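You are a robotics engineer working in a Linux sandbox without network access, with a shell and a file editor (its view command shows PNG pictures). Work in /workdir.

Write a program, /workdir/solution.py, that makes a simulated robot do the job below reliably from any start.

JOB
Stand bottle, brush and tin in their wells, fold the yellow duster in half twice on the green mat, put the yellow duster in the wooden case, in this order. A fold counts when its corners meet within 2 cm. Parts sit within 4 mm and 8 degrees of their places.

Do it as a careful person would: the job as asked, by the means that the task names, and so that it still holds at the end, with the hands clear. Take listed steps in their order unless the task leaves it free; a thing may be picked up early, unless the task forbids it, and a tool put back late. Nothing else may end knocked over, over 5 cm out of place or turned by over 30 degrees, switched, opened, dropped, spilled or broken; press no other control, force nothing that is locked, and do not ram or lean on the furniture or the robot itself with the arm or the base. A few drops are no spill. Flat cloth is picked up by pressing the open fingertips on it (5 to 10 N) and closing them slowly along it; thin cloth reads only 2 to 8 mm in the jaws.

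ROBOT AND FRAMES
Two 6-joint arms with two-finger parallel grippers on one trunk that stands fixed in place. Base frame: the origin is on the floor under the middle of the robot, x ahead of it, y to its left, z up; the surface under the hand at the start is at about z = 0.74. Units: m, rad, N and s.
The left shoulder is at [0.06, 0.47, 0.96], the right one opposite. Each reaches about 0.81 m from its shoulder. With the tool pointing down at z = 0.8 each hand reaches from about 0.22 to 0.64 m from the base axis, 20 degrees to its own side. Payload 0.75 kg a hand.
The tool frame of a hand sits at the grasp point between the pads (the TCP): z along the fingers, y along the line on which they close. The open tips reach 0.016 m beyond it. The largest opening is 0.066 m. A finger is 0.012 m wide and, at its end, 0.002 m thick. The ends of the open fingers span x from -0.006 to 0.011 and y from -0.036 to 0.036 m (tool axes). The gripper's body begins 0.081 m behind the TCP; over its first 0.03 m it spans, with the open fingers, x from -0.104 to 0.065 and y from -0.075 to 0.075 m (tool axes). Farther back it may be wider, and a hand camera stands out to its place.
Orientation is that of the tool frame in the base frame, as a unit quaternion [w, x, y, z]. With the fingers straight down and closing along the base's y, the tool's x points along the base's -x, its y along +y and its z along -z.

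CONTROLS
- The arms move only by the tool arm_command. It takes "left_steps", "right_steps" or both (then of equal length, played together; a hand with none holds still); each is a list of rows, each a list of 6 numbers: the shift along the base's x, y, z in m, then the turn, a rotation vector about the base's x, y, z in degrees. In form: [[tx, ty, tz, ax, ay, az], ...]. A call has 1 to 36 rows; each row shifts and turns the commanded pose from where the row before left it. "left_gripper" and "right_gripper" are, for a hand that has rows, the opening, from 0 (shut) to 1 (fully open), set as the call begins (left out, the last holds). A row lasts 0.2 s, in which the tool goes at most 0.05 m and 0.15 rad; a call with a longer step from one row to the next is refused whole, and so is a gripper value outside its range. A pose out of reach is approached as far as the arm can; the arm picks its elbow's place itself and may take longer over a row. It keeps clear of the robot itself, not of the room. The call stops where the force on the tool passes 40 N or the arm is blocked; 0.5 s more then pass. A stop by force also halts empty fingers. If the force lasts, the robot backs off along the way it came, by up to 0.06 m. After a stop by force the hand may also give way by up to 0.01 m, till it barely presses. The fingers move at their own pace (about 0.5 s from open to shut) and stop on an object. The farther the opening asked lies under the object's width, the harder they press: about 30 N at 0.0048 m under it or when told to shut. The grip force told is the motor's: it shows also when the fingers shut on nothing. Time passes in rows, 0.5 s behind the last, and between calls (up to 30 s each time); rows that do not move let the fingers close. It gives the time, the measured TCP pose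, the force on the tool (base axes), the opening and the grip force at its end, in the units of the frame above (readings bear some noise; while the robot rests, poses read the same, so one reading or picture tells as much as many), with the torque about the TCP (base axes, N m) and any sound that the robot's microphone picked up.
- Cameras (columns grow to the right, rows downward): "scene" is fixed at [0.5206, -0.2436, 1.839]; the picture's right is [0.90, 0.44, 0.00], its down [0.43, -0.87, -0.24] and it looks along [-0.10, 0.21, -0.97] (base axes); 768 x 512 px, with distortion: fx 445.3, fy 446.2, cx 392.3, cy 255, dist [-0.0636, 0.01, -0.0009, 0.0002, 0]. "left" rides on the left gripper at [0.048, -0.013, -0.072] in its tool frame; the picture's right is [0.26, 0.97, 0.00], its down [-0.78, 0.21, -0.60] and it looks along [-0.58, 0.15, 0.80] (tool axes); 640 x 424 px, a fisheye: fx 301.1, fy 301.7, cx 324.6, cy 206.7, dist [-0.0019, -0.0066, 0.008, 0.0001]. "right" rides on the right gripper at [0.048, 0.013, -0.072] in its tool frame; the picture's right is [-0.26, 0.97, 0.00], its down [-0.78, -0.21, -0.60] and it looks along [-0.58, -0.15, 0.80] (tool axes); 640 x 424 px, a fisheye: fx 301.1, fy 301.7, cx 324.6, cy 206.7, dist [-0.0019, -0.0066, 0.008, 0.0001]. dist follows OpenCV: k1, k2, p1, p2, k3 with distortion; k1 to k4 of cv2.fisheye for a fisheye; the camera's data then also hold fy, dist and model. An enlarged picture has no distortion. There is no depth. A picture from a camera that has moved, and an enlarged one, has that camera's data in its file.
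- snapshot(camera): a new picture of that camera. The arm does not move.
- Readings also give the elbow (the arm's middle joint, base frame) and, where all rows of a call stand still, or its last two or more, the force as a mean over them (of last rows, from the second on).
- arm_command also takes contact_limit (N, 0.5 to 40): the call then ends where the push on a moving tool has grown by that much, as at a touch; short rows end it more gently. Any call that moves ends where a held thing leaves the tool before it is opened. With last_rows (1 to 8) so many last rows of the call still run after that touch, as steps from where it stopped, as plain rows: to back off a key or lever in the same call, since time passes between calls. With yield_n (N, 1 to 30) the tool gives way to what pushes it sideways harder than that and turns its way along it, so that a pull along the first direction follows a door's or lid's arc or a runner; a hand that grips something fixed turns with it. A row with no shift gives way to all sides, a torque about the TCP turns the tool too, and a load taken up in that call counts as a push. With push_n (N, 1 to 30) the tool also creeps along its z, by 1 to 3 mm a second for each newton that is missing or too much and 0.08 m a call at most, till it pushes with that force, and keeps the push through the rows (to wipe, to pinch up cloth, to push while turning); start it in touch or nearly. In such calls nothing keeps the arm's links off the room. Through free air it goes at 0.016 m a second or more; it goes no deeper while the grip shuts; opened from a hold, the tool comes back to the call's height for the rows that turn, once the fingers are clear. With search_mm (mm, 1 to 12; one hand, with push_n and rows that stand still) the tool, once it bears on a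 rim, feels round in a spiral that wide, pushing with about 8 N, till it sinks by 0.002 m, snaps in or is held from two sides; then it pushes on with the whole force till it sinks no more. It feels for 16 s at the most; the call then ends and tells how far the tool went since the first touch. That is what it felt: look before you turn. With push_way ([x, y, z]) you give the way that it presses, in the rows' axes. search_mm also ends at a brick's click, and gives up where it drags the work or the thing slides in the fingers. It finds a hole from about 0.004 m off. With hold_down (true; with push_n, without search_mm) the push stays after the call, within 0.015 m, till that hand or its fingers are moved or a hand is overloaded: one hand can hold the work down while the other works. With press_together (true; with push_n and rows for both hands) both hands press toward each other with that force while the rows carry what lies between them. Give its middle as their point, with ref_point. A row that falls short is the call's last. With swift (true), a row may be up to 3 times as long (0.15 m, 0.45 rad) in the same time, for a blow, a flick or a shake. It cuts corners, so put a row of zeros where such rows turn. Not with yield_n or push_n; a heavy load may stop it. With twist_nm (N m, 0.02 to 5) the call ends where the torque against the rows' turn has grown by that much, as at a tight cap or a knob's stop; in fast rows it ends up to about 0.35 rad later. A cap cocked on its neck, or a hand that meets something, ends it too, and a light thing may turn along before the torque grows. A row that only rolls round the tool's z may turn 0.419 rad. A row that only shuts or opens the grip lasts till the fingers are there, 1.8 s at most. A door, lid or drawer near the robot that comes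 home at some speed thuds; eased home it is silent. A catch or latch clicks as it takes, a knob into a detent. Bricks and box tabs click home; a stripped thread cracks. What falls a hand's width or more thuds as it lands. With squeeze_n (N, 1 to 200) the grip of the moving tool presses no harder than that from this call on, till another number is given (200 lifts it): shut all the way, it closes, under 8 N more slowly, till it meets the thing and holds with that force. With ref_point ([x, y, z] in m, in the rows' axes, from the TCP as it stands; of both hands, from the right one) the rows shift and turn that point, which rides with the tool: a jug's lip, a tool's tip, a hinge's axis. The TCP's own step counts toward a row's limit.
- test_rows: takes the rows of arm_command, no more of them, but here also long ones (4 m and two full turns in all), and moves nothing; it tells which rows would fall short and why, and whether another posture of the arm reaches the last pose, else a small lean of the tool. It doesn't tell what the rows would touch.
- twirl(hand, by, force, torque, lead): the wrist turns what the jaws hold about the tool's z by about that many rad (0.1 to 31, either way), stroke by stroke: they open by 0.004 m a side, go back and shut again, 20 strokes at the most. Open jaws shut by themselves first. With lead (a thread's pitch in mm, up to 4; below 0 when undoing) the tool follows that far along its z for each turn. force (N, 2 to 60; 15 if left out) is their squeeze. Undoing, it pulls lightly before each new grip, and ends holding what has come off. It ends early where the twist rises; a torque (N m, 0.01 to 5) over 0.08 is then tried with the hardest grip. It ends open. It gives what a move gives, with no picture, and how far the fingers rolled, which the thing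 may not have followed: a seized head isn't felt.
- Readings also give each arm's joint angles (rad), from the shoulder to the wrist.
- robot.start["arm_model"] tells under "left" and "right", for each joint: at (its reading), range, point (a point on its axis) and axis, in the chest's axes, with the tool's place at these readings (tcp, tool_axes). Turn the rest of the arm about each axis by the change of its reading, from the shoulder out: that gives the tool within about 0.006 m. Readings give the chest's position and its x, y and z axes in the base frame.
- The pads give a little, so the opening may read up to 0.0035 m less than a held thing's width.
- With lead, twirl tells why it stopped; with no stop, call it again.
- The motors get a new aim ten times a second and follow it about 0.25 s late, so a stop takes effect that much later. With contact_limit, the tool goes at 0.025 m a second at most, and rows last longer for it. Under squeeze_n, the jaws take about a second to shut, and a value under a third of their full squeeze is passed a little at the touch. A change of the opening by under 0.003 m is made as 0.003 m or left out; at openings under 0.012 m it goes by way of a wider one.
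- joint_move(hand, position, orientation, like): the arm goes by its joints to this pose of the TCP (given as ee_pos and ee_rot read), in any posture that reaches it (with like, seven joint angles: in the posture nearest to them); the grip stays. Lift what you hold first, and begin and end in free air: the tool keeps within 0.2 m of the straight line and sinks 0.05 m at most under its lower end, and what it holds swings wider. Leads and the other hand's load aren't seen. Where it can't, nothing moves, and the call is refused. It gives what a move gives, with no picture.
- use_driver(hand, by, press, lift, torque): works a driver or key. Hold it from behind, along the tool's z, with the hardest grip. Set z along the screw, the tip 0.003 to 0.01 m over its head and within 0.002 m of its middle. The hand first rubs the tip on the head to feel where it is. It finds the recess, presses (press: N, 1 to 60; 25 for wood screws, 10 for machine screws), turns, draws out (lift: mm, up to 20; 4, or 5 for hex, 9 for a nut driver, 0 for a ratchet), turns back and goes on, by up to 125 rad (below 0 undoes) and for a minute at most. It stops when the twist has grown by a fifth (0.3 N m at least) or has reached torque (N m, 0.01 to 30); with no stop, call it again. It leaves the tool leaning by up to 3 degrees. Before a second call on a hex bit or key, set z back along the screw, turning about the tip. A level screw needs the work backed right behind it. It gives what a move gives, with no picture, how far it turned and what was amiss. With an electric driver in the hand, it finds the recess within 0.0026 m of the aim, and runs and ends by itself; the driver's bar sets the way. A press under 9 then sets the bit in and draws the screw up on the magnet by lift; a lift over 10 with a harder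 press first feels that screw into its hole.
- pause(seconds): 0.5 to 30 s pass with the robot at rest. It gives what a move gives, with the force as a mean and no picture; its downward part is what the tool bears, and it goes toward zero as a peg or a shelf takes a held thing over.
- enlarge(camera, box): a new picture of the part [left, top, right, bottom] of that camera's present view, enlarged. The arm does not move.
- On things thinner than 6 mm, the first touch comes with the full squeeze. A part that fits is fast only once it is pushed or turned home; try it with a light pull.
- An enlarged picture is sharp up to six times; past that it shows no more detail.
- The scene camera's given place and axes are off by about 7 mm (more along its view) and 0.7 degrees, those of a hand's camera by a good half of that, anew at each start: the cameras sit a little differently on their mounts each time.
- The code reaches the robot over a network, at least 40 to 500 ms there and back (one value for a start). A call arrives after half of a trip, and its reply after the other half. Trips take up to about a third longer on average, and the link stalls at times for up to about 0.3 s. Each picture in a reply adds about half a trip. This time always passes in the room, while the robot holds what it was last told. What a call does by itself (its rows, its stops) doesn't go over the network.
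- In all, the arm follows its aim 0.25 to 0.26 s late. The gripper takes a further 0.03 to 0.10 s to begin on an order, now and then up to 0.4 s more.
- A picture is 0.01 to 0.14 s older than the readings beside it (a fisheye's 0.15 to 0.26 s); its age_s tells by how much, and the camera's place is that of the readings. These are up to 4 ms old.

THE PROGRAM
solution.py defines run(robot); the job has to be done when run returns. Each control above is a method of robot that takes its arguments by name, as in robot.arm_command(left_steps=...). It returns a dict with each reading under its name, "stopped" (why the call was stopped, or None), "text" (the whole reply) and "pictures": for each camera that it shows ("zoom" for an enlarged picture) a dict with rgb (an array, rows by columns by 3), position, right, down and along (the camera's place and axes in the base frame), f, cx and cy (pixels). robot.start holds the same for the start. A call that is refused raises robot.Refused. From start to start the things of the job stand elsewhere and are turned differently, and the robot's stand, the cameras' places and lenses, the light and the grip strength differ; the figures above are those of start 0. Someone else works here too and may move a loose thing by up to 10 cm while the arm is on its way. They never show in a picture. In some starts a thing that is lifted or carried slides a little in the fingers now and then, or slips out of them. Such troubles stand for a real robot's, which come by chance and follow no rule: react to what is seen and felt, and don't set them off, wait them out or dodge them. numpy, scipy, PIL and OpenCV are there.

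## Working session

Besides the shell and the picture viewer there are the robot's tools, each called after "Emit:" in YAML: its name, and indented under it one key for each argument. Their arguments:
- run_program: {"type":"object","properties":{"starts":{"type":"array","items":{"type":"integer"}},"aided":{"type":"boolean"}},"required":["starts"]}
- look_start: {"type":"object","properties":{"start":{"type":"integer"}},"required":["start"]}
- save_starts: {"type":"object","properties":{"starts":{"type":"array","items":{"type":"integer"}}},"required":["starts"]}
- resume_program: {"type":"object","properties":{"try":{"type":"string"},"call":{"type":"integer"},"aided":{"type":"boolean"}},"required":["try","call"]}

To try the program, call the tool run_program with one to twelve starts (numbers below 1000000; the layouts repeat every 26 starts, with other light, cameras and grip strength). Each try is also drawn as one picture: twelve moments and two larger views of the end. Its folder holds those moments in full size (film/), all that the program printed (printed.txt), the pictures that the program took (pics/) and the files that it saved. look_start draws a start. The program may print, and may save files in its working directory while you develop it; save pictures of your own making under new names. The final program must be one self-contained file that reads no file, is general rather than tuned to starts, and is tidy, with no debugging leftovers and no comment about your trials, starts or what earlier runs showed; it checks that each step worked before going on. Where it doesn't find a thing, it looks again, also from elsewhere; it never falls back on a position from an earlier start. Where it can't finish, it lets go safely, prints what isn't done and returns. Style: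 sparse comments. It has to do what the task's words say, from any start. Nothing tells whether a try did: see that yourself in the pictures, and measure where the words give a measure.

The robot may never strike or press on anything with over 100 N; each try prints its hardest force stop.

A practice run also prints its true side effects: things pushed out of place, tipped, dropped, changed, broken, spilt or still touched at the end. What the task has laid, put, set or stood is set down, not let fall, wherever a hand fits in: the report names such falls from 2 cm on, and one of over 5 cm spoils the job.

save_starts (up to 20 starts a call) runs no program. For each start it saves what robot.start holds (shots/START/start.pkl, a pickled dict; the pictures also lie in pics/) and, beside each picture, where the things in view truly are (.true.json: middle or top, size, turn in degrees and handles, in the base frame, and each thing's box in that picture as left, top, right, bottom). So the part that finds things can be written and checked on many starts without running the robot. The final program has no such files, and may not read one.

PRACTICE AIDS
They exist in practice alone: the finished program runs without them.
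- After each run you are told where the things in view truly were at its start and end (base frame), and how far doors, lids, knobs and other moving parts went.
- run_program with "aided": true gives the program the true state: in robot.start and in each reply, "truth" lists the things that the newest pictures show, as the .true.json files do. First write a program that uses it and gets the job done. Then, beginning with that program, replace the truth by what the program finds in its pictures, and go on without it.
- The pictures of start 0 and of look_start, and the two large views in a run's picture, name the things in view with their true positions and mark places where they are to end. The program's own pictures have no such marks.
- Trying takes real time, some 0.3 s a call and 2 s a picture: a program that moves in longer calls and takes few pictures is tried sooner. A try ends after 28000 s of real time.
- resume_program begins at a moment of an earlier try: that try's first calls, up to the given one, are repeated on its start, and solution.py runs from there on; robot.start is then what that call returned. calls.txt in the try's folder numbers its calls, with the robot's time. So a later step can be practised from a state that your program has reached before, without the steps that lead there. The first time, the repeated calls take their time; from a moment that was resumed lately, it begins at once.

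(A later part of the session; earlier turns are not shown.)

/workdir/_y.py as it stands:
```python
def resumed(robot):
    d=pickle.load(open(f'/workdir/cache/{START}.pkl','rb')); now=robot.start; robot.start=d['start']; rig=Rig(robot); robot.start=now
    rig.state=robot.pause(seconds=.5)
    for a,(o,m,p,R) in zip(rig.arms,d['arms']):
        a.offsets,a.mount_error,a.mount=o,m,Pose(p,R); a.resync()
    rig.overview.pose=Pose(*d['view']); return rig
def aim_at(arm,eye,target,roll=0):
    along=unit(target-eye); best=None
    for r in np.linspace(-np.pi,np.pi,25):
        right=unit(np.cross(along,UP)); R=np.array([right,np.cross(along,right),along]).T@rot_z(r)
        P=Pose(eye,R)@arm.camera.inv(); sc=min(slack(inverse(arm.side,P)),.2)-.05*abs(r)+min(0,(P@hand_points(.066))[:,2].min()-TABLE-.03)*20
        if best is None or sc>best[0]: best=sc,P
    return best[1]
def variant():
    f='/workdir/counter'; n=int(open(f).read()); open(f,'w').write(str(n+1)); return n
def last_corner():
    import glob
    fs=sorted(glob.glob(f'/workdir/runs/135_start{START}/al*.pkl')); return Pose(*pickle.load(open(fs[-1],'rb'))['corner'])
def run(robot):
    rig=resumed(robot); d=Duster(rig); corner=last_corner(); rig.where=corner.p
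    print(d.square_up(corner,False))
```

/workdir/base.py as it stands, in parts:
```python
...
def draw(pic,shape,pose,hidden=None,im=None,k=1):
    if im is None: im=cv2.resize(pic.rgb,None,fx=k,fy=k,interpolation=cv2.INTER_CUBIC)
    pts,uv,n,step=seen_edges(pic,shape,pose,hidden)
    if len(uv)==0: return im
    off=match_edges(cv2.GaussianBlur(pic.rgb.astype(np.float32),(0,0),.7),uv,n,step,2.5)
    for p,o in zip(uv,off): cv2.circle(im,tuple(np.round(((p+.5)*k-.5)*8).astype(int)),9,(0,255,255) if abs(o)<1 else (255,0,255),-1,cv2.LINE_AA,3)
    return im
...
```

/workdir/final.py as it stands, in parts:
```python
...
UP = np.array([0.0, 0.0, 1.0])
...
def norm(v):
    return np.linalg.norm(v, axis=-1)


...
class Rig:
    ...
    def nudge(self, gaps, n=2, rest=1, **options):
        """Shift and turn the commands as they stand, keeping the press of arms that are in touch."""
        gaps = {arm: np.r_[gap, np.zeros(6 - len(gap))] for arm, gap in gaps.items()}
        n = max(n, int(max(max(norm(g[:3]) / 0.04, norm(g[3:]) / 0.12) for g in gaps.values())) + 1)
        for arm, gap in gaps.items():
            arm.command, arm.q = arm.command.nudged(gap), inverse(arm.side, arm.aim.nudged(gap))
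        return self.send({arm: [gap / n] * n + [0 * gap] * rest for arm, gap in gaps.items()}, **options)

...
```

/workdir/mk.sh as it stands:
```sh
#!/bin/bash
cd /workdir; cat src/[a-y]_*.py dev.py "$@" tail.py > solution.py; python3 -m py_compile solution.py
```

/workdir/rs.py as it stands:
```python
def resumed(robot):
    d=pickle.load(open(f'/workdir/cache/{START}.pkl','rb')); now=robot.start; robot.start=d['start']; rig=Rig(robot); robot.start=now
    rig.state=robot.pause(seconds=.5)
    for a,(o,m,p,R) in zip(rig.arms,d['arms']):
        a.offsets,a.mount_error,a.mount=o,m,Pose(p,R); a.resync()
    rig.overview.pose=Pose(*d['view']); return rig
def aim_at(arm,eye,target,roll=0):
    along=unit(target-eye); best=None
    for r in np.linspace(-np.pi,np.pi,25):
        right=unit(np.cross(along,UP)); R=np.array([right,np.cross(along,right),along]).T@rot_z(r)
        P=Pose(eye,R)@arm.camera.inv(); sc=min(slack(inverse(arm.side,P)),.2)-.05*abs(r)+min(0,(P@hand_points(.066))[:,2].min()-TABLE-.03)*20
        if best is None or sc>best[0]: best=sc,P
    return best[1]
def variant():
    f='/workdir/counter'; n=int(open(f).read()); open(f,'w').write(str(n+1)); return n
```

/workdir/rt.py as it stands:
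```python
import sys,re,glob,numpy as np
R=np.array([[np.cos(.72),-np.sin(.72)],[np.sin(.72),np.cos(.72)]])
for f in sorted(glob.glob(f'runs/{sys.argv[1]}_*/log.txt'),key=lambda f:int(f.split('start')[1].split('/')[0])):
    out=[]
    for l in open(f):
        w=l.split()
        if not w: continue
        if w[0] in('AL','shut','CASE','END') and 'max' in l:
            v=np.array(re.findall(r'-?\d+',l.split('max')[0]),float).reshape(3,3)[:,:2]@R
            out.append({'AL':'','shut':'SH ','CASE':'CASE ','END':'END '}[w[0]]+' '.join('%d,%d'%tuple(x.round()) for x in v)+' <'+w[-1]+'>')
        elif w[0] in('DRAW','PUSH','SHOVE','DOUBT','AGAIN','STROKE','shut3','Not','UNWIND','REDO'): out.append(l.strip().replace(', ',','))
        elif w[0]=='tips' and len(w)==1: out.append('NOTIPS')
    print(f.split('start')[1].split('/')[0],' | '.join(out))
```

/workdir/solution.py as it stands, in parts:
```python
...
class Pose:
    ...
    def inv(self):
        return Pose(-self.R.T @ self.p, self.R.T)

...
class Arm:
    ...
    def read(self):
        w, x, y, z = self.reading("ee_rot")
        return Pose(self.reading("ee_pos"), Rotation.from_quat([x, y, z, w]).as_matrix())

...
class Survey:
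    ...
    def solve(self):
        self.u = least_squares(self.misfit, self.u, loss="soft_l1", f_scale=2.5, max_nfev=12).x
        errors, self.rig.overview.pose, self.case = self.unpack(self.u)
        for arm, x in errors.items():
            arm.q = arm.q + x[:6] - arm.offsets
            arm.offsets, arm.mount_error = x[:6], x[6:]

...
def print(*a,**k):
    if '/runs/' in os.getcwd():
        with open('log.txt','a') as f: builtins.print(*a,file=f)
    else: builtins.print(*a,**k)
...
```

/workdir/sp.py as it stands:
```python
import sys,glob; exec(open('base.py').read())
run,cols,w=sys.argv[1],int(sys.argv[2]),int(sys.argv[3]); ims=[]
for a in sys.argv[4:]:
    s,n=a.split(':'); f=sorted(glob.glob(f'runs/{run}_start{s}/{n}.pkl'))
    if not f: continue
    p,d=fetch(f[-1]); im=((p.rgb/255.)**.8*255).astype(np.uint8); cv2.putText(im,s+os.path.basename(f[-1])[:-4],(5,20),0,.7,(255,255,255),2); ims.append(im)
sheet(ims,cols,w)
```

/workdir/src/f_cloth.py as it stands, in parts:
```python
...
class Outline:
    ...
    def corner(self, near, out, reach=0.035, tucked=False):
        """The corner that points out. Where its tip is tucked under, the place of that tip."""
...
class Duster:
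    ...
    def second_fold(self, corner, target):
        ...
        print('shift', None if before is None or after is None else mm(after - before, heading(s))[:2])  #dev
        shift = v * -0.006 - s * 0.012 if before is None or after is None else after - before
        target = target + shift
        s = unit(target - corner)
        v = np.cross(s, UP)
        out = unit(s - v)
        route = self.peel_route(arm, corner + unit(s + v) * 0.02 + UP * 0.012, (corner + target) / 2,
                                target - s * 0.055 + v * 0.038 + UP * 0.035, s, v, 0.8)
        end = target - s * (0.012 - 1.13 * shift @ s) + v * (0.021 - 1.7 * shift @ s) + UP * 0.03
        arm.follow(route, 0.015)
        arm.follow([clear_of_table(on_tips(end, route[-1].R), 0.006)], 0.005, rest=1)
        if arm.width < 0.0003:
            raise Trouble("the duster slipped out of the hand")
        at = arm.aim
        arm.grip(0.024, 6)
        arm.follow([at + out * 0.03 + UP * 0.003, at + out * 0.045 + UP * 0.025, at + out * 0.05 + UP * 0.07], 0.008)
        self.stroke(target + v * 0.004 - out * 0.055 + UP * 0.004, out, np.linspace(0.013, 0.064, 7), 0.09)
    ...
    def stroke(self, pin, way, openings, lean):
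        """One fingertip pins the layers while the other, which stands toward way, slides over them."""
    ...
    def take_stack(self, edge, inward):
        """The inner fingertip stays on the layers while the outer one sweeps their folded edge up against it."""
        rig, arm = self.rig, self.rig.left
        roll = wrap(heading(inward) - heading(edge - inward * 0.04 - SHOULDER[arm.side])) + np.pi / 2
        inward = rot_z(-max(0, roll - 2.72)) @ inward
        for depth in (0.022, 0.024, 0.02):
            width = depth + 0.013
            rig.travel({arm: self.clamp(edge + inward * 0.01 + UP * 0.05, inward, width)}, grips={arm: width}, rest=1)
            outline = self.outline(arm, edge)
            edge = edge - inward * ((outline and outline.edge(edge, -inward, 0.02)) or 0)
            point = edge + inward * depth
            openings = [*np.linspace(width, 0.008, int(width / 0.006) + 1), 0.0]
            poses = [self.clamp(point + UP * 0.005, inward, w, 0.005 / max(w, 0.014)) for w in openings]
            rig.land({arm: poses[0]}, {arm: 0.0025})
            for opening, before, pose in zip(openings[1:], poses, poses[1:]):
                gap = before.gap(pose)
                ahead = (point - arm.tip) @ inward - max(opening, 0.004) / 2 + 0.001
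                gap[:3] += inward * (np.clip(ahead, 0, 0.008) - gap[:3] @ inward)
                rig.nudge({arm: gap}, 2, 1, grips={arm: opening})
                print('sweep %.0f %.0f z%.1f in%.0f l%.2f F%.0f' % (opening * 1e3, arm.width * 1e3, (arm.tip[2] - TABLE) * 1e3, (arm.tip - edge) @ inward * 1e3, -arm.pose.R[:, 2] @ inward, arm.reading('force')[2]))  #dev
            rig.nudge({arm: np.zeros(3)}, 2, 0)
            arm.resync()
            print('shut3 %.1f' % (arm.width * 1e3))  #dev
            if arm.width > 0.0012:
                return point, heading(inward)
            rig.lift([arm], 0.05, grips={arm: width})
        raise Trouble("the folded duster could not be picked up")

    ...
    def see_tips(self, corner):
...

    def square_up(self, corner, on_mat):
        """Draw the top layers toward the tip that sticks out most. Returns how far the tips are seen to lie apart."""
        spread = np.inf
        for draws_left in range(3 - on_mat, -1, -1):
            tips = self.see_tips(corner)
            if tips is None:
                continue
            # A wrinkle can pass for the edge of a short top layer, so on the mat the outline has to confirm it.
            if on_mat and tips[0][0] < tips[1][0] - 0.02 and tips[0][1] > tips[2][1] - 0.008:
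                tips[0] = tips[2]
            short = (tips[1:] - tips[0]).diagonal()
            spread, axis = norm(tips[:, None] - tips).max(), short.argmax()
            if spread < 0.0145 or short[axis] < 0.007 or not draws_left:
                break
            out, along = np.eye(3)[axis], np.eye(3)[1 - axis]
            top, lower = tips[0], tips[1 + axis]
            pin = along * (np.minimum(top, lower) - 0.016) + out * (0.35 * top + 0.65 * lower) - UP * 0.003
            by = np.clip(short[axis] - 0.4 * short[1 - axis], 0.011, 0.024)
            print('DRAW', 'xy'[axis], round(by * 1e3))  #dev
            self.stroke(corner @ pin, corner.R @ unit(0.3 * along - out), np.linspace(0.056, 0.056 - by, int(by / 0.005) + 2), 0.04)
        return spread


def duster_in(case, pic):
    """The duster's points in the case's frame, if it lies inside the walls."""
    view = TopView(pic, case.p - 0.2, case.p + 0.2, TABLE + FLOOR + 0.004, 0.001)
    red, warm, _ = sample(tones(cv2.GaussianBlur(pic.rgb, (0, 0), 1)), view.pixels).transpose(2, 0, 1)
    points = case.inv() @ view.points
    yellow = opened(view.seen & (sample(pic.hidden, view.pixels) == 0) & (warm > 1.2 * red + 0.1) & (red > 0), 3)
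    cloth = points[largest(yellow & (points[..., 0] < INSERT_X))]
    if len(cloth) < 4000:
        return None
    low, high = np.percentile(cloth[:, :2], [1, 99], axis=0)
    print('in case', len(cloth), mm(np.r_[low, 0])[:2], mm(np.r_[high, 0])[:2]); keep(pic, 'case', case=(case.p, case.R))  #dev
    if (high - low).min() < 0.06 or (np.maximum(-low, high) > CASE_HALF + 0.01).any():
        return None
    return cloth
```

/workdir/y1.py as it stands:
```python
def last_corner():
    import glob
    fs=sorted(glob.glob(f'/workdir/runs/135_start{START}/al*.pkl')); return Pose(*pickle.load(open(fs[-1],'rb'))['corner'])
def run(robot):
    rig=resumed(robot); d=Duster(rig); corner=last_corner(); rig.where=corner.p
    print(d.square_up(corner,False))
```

```bash
cd /workdir; python3 rt.py 144; grep -H -E "^(EXC|Stopped|AGAIN)" runs/144_*/log.txt; for f in runs/144_*/log.txt; do echo $(echo $f | sed 's/.*start//;s/.log.txt//') $(grep -E "^(e1|shift|dep|up2)" $f | sed 's/, /,/g'); done
```

```text
208 0,-4 2,-5 -3,0 <7/8> | shut3 4.2 | SH 1,-5 3,-5 -2,1 <8/9> | 2,-1 1,1 -2,18 <19/19> | DRAW x 18 | 5,-3 8,-7 6,7 <14/18> | END 5,-3 9,-7 5,7 <14/18>
210 0,4 8,2 8,10 <13/16> | shut3 3.2 | SH 1,3 5,4 4,11 <12/14> | 0,4 2,13 4,22 <21/23> | DRAW x 11 | 1,4 4,11 9,16 <18/19> | END 0,4 4,10 8,15 <17/18>
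213 AGAIN a corner of the duster is not where it was seen | 0,7 9,-15 1,-11 <25/25> | DRAW y 11 | 0,8 9,-12 2,-3 <23/23> | DRAW x 11 | 1,6 8,-19 1,-14 <25/25> | shut3 3.0 | SH 1,4 5,-16 -2,-13 <21/22> | 4,5 0,1 2,10 <10/12> | END 3,4 -1,1 1,10 <10/12>
215 -1,-2 -36,-17 -15,-16 <40/41> | DRAW y 23 | 1,-1 -31,-10 -15,-3 <33/39> | DRAW y 24 | 2,-1 -41,-8 -15,-4 <44/44> | shut3 8.2 | SH 3,-5 -40,-12 -9,-10 <44/44> | 0,6 -44,8 -13,7 <44/45> | DRAW x 14 | 2,4 -42,4 -8,-1 <44/44> | END 2,5 -43,4 -8,0 <45/45>
216 3,2 11,9 9,12 <15/16> | shut3 2.6 | SH 4,3 9,10 7,14 <16/17> | 3,4 7,16 6,22 <23/24> | DRAW x 11 | 3,4 8,13 9,16 <18/19> | END 3,4 7,14 7,16 <18/18>
218 2,-3 2,-4 -1,-2 <5/8> | shut3 2.6 | SH 5,-7 4,-9 2,-6 <10/11> | 2,4 2,5 1,10 <10/12> | END 1,4 2,5 1,10 <10/12>
221 8,1 8,-4 -5,-9 <16/17> | DRAW y 12 | 8,1 9,-2 -4,-5 <13/16> | DRAW x 11 | 8,-2 9,-5 -5,-14 <18/19> | shut3 7.0 | SH 9,-2 8,-6 -4,-9 <15/17> | 5,6 2,6 -6,10 <12/15> | DRAW x 14 | 8,6 5,5 -2,1 <11/13> | END 8,6 5,5 -2,3 <10/13>
222 1,-8 4,-5 0,-9 <9/11> | shut3 3.1 | SH 2,-8 3,-4 -1,-10 <9/11> | 1,2 0,6 0,14 <14/16> | END 1,1 1,6 1,14 <14/16>
226 -5,7 5,1 -3,-9 <17/17> | DRAW y 14 | -5,8 7,6 -1,0 <11/15> | shut3 1.8 | SH -1,3 11,-1 6,-7 <13/16> | 2,4 13,-3 13,14 <19/22> | DRAW x 20 | 7,-5 24,-13 24,4 <27/27> | DRAW x 11 | 6,-5 23,-13 26,-3 <26/28> | END 7,-5 23,-11 26,-1 <26/27>
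228 -5,4 9,4 6,7 <13/14> | shut3 2.6 | SH -5,4 5,5 5,7 <10/11> | -3,4 3,12 10,27 <29/29> | DRAW x 12 | 1,2 9,7 17,17 <24/24> | END 1,2 8,8 15,19 <24/24>
231 1,7 0,-3 -6,-5 <15/16> | shut3 8.9 | SH 2,5 -3,-3 -11,1 <13/14> | 3,8 -4,3 -11,24 <27/28> | DRAW x 24 | 0,12 -2,3 -3,5 <12/13> | END 0,12 -2,4 -4,6 <12/13>
233 7,-1 2,-16 -5,-7 <17/17> | DRAW y 11 | 8,1 4,-13 -3,0 <14/15> | shut3 1.8 | SH 10,-4 5,-17 -3,-2 <17/18> | 11,-7 4,-14 -3,13 <28/28> | DRAW x 24 | 12,-8 6,-12 3,-4 <14/14> | END 12,-8 6,-12 2,-4 <14/15>
runs/144_start213/log.txt:AGAIN a corner of the duster is not where it was seen
208 e1 [[1,-10,13],[5,6,2]] dep [20,0] up2 0.00 shift [-7,4]
210 e1 [[2,-2,4],[4,9,2]] dep [23,-3] up2 0.00 shift [-14,8]
213 e1 [[5,-16,1],[0,0,8]] dep [21,-2] up2 0.00 shift [-15,9]
215 e1 [[4,-5,16],[-6,12,0]] dep [24,2] up2 0.00 shift [-17,8]
216 e1 [[1,-6,6],[10,-6,2]] dep [23,-1] up2 0.00 shift [-6,2]
218 e1 [[6,-1,6],[2,10,4]] dep [21,-1] up2 0.00 shift [-16,7]
221 e1 [[-5,-4,3],[2,8,1]] dep [21,0] up2 0.00 shift [-7,3]
222 e1 [[8,-3,13],[7,10,1]] dep [22,3] up2 0.00 shift [-9,5]
226 e1 [[3,-14,8],[-2,7,3]] dep [20,-3] up2 0.00 shift [-6,3]
228 e1 [[5,-13,1],[9,0,6]] dep [21,-2] up2 0.00 shift [-16,9]
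231 e1 [[-4,-10,9],[4,2,4]] dep [20,-5] up2 0.00 shift [-6,4]
233 e1 [[1,-6,11],[-4,9,0]] dep [22,1] up2 0.00 shift [-15,7]
```

```bash
cd /workdir && python3 sp.py 144 4 480 215:before20 215:up20 215:al1 215:al4 226:al3 226:al4 228:al2 228:al3 213:nocorner 213:al1 221:before20 233:before20; for s in 226 228 213 221; do grep -E "^(AL|tips|DRAW|shut3)" runs/144_start$s/log.txt | tr '\n' ' ' | sed 's/, /,/g'; echo; done
```

```text
AL [[-9,2,4],[3,4,14],[4,-9,7]] max 17/17 tips [4,-12] [6,2] [6,2] DRAW y 14 AL [[-9,3,2],[1,9,12],[-1,-1,7]] max 11/15 tips [-4,-6] [4,5] [4,5] shut3 1.8 AL [[-1,4,3],[12,6,12],[0,19,11]] max 19/22 tips [-2,-35] [18,-50] [2,-36] DRAW x 20 AL [[8,1,1],[26,6,0],[15,19,9]] max 27/27 tips [20,-34] [30,-46] [20,-34] DRAW x 11 AL [[8,0,1],[26,5,0],[21,15,10]] max 26/28 tips [25,-35] [29,-36] [28,-36] 
AL [[-6,0,1],[4,9,6],[0,9,6]] max 13/14 tips [3,6] [5,4] [3,6] shut3 2.6 AL [[-5,1,4],[-5,11,9],[-10,27,4]] max 29/29 tips [-10,-8] [3,-35] [-8,-8] DRAW x 12 AL [[0,2,2],[2,11,8],[1,24,1]] max 24/24 tips [0,-12] [2,-12] [1,-12] 
AL [[-5,5,1],[17,-5,6],[8,-7,4]] max 25/25 tips [8,-10] [18,-7] [-5,3] DRAW y 11 AL [[-5,6,1],[15,-3,7],[4,-1,5]] max 23/23 tips [6,-7] [18,-8] [-4,1] DRAW x 11 AL [[-3,5,2],[18,-9,2],[10,-10,3]] max 25/25 tips [12,-13] [20,-14] [-2,0] shut3 3.0 AL [[0,6,1],[-1,1,8],[-5,9,7]] max 10/12 tips [-5,-21] [3,-24] [-2,-21] 
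AL [[5,6,2],[9,2,13],[2,-10,6]] max 16/17 tips [-1,-14] [10,-2] [6,2] DRAW y 12 AL [[6,6,1],[8,5,13],[0,-6,7]] max 13/16 tips [-2,-14] [10,-4] [10,-3] DRAW x 11 AL [[7,4,1],[10,2,11],[6,-14,8]] max 18/19 tips [6,-20] [12,-6] [8,-2] shut3 7.0 AL [[0,8,3],[-2,6,11],[-11,4,9]] max 12/15 tips [-14,-22] [0,-19] [0,-19] DRAW x 14 AL [[2,10,3],[0,7,11],[-2,0,8]] max 11/13 tips [-2,-26] [2,-18] [2,-17] 
```

View /workdir/v/a.png

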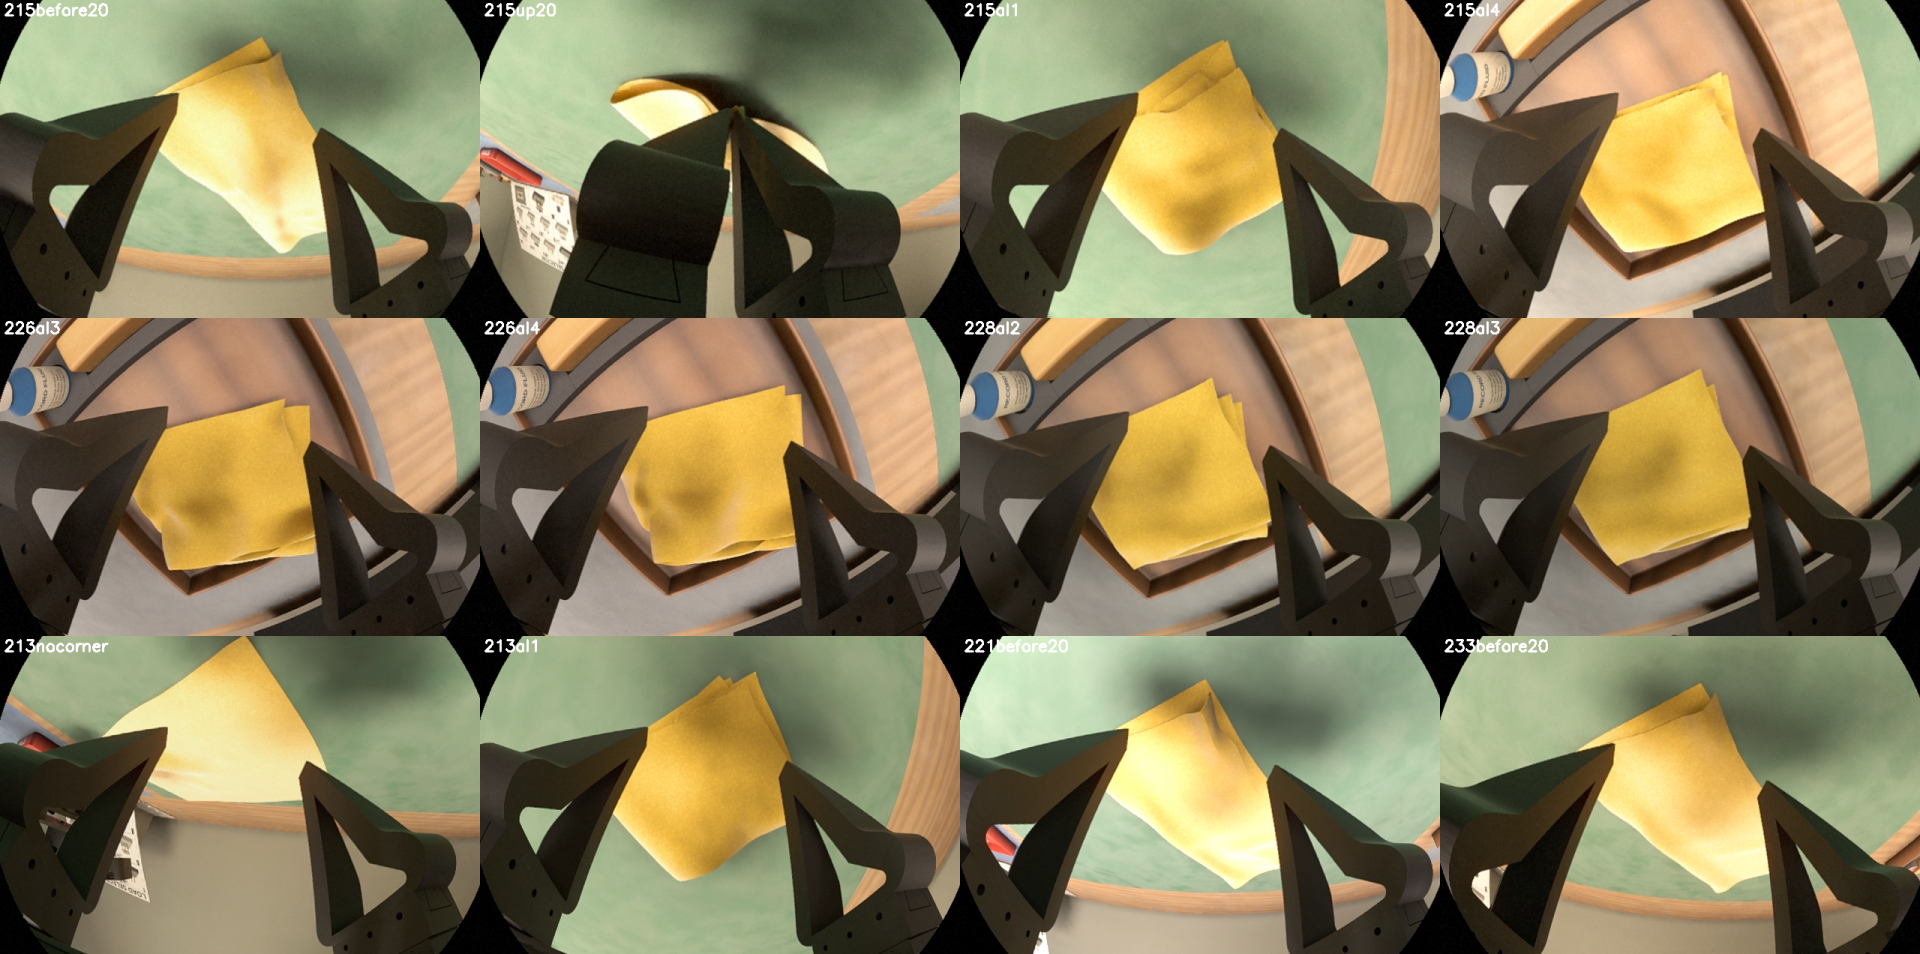

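```bash
cd /workdir && cat > rg2.py <<'EOF'
import re,glob,numpy as np
np.set_printoptions(precision=2,suppress=True,linewidth=200)
rows=[]
for f in sorted(glob.glob('runs/1[234][0-9]_*/log.txt')):
    run=int(f[5:8]); src=open(f.replace('log.txt','solution.py')).read()
    m=re.search(r'end = target - s \* \(([\d.]+) - ([\d.]+) \* shift @ s\) \+ v \* \(([\d.]+) - ([\d.]+)',src)
    L=open(f).read().split('\n')
    def get(k,last=True):
        l=[x for x in L if x.startswith(k+' ')]
        return np.array(re.findall(r'-?\d+',l[-1 if last else 0][len(k):].split('max')[0]),float) if l else None
    e,d,sh,al=get('e1'),get('dep'),get('shift'),get('AL',False)
    if m is None or any(x is None or len(x)==0 for x in (e,d,sh,al)): continue
    if 'shut3' in open(f).read().split('AL ')[0]: continue
    rows.append(np.r_[run,int(f.split('start')[1].split('/')[0]),float(m[1])*1e3,float(m[3])*1e3,e[:2],e[3:5],d,sh,al.reshape(3,3)[:,:2].ravel()])
R=np.array(rows); print(len(R),sorted(set(R[:,0])))
names='sb vb Ax Ay Bx By dep0 dep1 sh0 sh1'.split()
bad=(np.abs(R[:,12:]).max(1)>26)
print(R[bad].astype(int))
G=R[~bad]; print('mean',G[:,2:].mean(0)); print('sd',G[:,2:].std(0))
for j,n in enumerate('Ax Ay Bx By Cx Cy'.split()):
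    y=G[:,12+j]+(G[:,3]-24)*(n in('By','Cy'))+(G[:,2]-12)*(n in('Bx','Cx')); X=G[:,4:12]-G[:,4:12].mean(0); 
    w=np.linalg.solve(X.T@X+20*np.eye(8),X.T@(y-y.mean())); se=np.sqrt(np.diag(np.linalg.inv(X.T@X+20*np.eye(8))))*(y-X@w).std()
    print(n,'mean %.1f sd %.1f -> %.1f'%(y.mean(),y.std(),(y-X@w).std()),' '.join('%s %.2f%s'%(a,b,'*'*int(abs(b)/c>2)) for a,b,c in zip(names[2:],w,se)))
EOF
python3 rg2.py
```

```text
72 [np.float64(131.0), np.float64(132.0), np.float64(133.0), np.float64(134.0), np.float64(135.0), np.float64(144.0)]
[[132  22  12  19   6 -12  15   3  21  -3 -12   8  -6  -2   8 -28   1 -25]
 [133   5  12  19   0 -16  19   0  20  -3 -13   8  -8  -1   4  14  -2  30]
 [134   6  12  28   9  -7  17   3  22  -2  -9   5  -5  -3 -77 -67  -4  -3]
 [144 215  12  21   4  -5  -6  12  24   2 -17   8   1  -2 -16 -37  -1 -22]]
mean [ 12.    21.66   4.18  -5.94   3.99   7.35  21.12  -1.24 -10.53   5.62   1.75   0.15   6.93   0.15   3.97  -2.24]
sd [ 0.    3.33  4.81  5.18  5.24  4.49  1.22  2.07  3.94  2.21  5.84  5.34  5.36  8.59  5.45 10.07]
Ax mean 1.8 sd 5.8 -> 3.5 Ax -0.07 Ay 0.65* Bx 0.10 By 0.38* dep0 -0.28 dep1 0.36 sh0 0.20 sh1 0.27
Ay mean 0.1 sd 5.3 -> 2.7 Ax -0.68* Ay 0.15 Bx -0.48* By -0.56* dep0 -0.08 dep1 -0.02 sh0 0.01 sh1 -0.04
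Bx mean 6.9 sd 5.4 -> 4.8 Ax -0.02 Ay -0.28 Bx -0.37* By -0.09 dep0 0.03 dep1 -0.04 sh0 0.17 sh1 0.26
By mean -2.2 sd 7.5 -> 6.7 Ax 0.48* Ay 0.15 Bx -0.13 By -0.45 dep0 -0.33 dep1 0.33 sh0 1.25* sh1 1.37
Cx mean 4.0 sd 5.4 -> 5.1 Ax 0.35* Ay -0.38* Bx 0.14 By 0.16 dep0 0.14 dep1 -0.04 sh0 0.20 sh1 0.32
Cy mean -4.6 sd 8.8 -> 8.2 Ax 0.59* Ay 0.04 Bx 0.27 By -0.45 dep0 0.30 dep1 -0.20 sh0 0.38 sh1 0.74
```

```bash
cd /workdir && mkdir -p old/144 && cp src/* old/144/ && python3 - <<'EOF'
p='src/f_cloth.py'; s=open(p).read()
def rep(a,b,n=1):
    global s
    assert s.count(a)>=1,a
    s=s.replace(a,b)
def cut(a,b,new):
    global s
    i=s.index(a); j=s.index(b,i); s=s[:i]+new+s[j:]
rep('s * (0.012 - 1.13 * shift @ s) + v * (0.021 - 1.7 * shift @ s)','s * (0.015 - 1.13 * shift @ s) + v * (0.025 - 1.7 * shift @ s)')
cut('    def square_up(','\n\ndef duster_in','''    def draw(self, corner, upper, lower, axis, short):
        """Pin the layers that stick out along an axis, and swing the upper ones over them."""
        out, along = np.eye(3)[axis], np.eye(3)[1 - axis]
        over = max(0.0, (upper - lower) @ along)
        slant = np.clip(np.arctan2(over, short), 0.25, 0.75)
        by = np.clip(0.9 * np.hypot(short, over), 0.011, 0.024)
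        pin = upper + out * 0.65 * short - along * (0.013 + 0.056 * np.sin(slant)) - UP * 0.003
        print('DRAW', 'xy'[axis], round(by * 1e3), '%.2f' % slant)  #dev
        self.stroke(corner @ pin, corner.R @ (along * np.sin(slant) - out * np.cos(slant)),
                    np.linspace(0.056, 0.056 - by, int(by / 0.005) + 2), 0.04)

    def square_up(self, corner, on_mat):
        """Bring the tips together over the lowest one, which lies near the corner. Returns how far they lie apart."""
        spread, lowest = np.inf, np.array([0.004, 0.004 if on_mat else np.inf])
        for draws_left in range(3, -1, -1):
            tips = self.see_tips(corner)
            if tips is None:
                continue
            # A wrinkle can pass for the edge of a short top layer, so on the mat the outline has to confirm it.
            if on_mat and tips[0][0] < -0.016 and tips[0][1] > tips[2][1] - 0.008:
                tips[0] = tips[2]
            spread = norm(tips[:, None] - tips).max()
            upper = tips[:2].mean(0) if tips[1][0] > lowest[0] + 0.008 else tips[0]
            short = np.minimum(tips[1:].diagonal(), lowest) - upper[:2]
            axis = short.argmax()
            if spread < 0.0145 or short[axis] < 0.006 or not draws_left:
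                break
            self.draw(corner, upper, tips[1 + axis], axis, short[axis])
        return spread
''')
rep("            rig.nudge({arm: np.zeros(3)}, 2, 0)\n","            rig.nudge({arm: np.zeros(3)}, 2, 0)\n")
open(p,'w').write(s)
EOF
cat rs.py y1.py > _y.py; ./mk.sh _y.py; sed -n '/def stow/,/def see_tips/p' src/f_cloth.py
```

```text
    def stow(self, edge, inward, case):
        """Draw the duster by its folded edge over the wall into the case."""
        rig, arm, aside = self.rig, self.rig.left, 0.008
        trail = np.arctan2(-aside, 0.06)
        start, yaw = self.take_stack(edge + np.cross(UP, inward) * aside, inward)
        rig.where = arm.tip * [1, 1, 0] + UP * TABLE; gaps(rig, 'shut', heading(inward), ALL)  #dev
        end, way = case @ [aside - 0.046, 0.064, 0], flat(case.yaw + np.pi / 2 + trail)
        behind = start + flat(heading(inward) + trail) * 0.08
        skew, route = yaw - heading(inward) - trail, []
        guides = np.array([start, start + (start - behind) * 1.2, end - way * 0.36, end - way * 0.23])
        for t in np.linspace(0, 1, 25)[1:]:
            route.append(([(1 - t) ** 3, 3 * t * (1 - t) ** 2, 3 * t * t * (1 - t), t ** 3] @ guides, 0.012))
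        profile = [0, 0.012, 0.035, 0.18, 0.22], [0.016, 0.03, 0.04, 0.04, 0.012]
        route += [(end - way * back, np.interp(back, *profile)) for back in np.arange(0.22, -0.001, -0.01)]
        poses = []
        for point, high in route:
            behind = point + unit(behind - point) * 0.08
            poses.append(self.clamp(point + UP * high, flat(heading(behind - point) + skew), 0, 0.25))
        arm.follow(poses[:4], 0.015, free=False, holding=True)
        arm.follow(poses[4:], 0.015, holding=True, rest=1)
        if arm.width < 0.0005:
            raise Trouble("the folded duster slipped out of the hand")
        arm.grip(0.018, 5)
        arm.follow([arm.aim + UP * 0.02, arm.aim + UP * 0.09], 0.01)
        return self.square_up(case @ Pose([0.02, -0.065, FLOOR + 0.004], rot_z(-np.pi / 2)), on_mat=False)

    def see_tips(self, corner):
```

Emit:
resume_program:
  try: "135_start7"
  call: 164
  aided: true

```text
start 7: the program ran to its end; ended at 352 s after 46 calls; force stops 1, the hardest at 40 N; side effects: none; picture: runs/145_start7/film.png
truly, at the start (base frame, m): fluid bottle middle [0.598, 0.258, 0.782], turned -57.0 degrees; record brush middle [0.428, 0.308, 0.759], turned -35.0 degrees; putty tin middle [0.57, 0.319, 0.757], turned -83.0 degrees; yellow duster middle [0.516, -0.206, 0.74], its own corners [[0.422, -0.03, 0.741], [0.356, -0.311, 0.741], [0.602, -0.375, 0.741], [0.668, -0.093, 0.743]], 100% lying open; green mat top [0.435, -0.03, 0.74], turned 90.0 degrees; wooden case top [0.496, 0.11, 0.745], turned -90.0 degrees; wooden case middle [0.525, 0.11, 0.755], turned -90.0 degrees
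truly, at the end (base frame, m): fluid bottle middle [0.583, 0.488, 0.782], turned 90.0 degrees; record brush middle [0.319, 0.646, 0.759], turned -2.0 degrees; putty tin middle [0.522, 0.645, 0.757], turned 134.0 degrees; yellow duster middle [0.354, 0.522, 0.749], its own corners [[0.411, 0.45, 0.748], [0.414, 0.451, 0.752], [0.405, 0.456, 0.75], [0.398, 0.447, 0.746]], 26% lying open; green mat top [0.435, -0.03, 0.74], turned 90.0 degrees; wooden case top [0.364, 0.524, 0.745], turned -91.0 degrees; wooden case middle [0.393, 0.523, 0.755], turned -91.0 degrees; switch spacer middle [0.475, -0.668, 0.807], turned -90.0 degrees; switch spacer middle [0.475, -0.732, 0.807], turned -90.0 degrees; green wafer middle [0.475, -0.7, 0.795], turned -90.0 degrees; switch spacer middle [0.475, -0.668, 0.783], turned -90.0 degrees; selector base middle [0.475, -0.7, 0.8], turned -90.0 degrees; scrap tray middle [0.49, -0.5, 0.752], turned -90.0 degrees; new wafer middle [0.45, -0.895, 0.765], turned -90.0 degrees
```

```bash
cd /workdir; cat runs/145_*/log.txt
```

```text
AL [[-3, 11, 4], [-5, 11, 10], [-30, 18, 9]] max 36/37
tips [-27, 3] [4, -16] [-26, 3]
DRAW x 24 0.55
land ['7.0>6.8 F15']
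pin [0, -2, 0] [8.6, 5.6, 15.1]
AL [[-3, 12, 3], [-5, 14, 8], [-15, 12, 7]] max 19/20
tips [-8, -2] [7, -15] [2, -1]
DRAW x 16 0.75
land ['6.9>6.6 F17']
pin [2, -3, 0] [7.4, 3.1, 15.0]
AL [[-3, 13, 3], [-6, 15, 8], [-12, 9, 6]] max 16/18
tips [-4, -2] [8, -14] [3, 2]
DRAW x 12 0.75
STOP row 2 (left hand): the force on the tool passed its limit at 40 N (the readings
land ['5.8>6.4 F7']
pin [1, -1, 0] [8.0, 1.0, -0.2]
AL [[-3, 13, 2], [-4, 16, 6], [-9, 7, 4]] max 16/18
tips [-1, -4] [8, -12] [4, 3]
0.016007810593582122
```

```bash
cd /workdir && sed -i 's/np.arctan2(over, short), 0.25, 0.75)/np.arctan2(over, short), 0.25, 0.55)/' src/f_cloth.py && ./mk.sh
```

```text
(no output)
```

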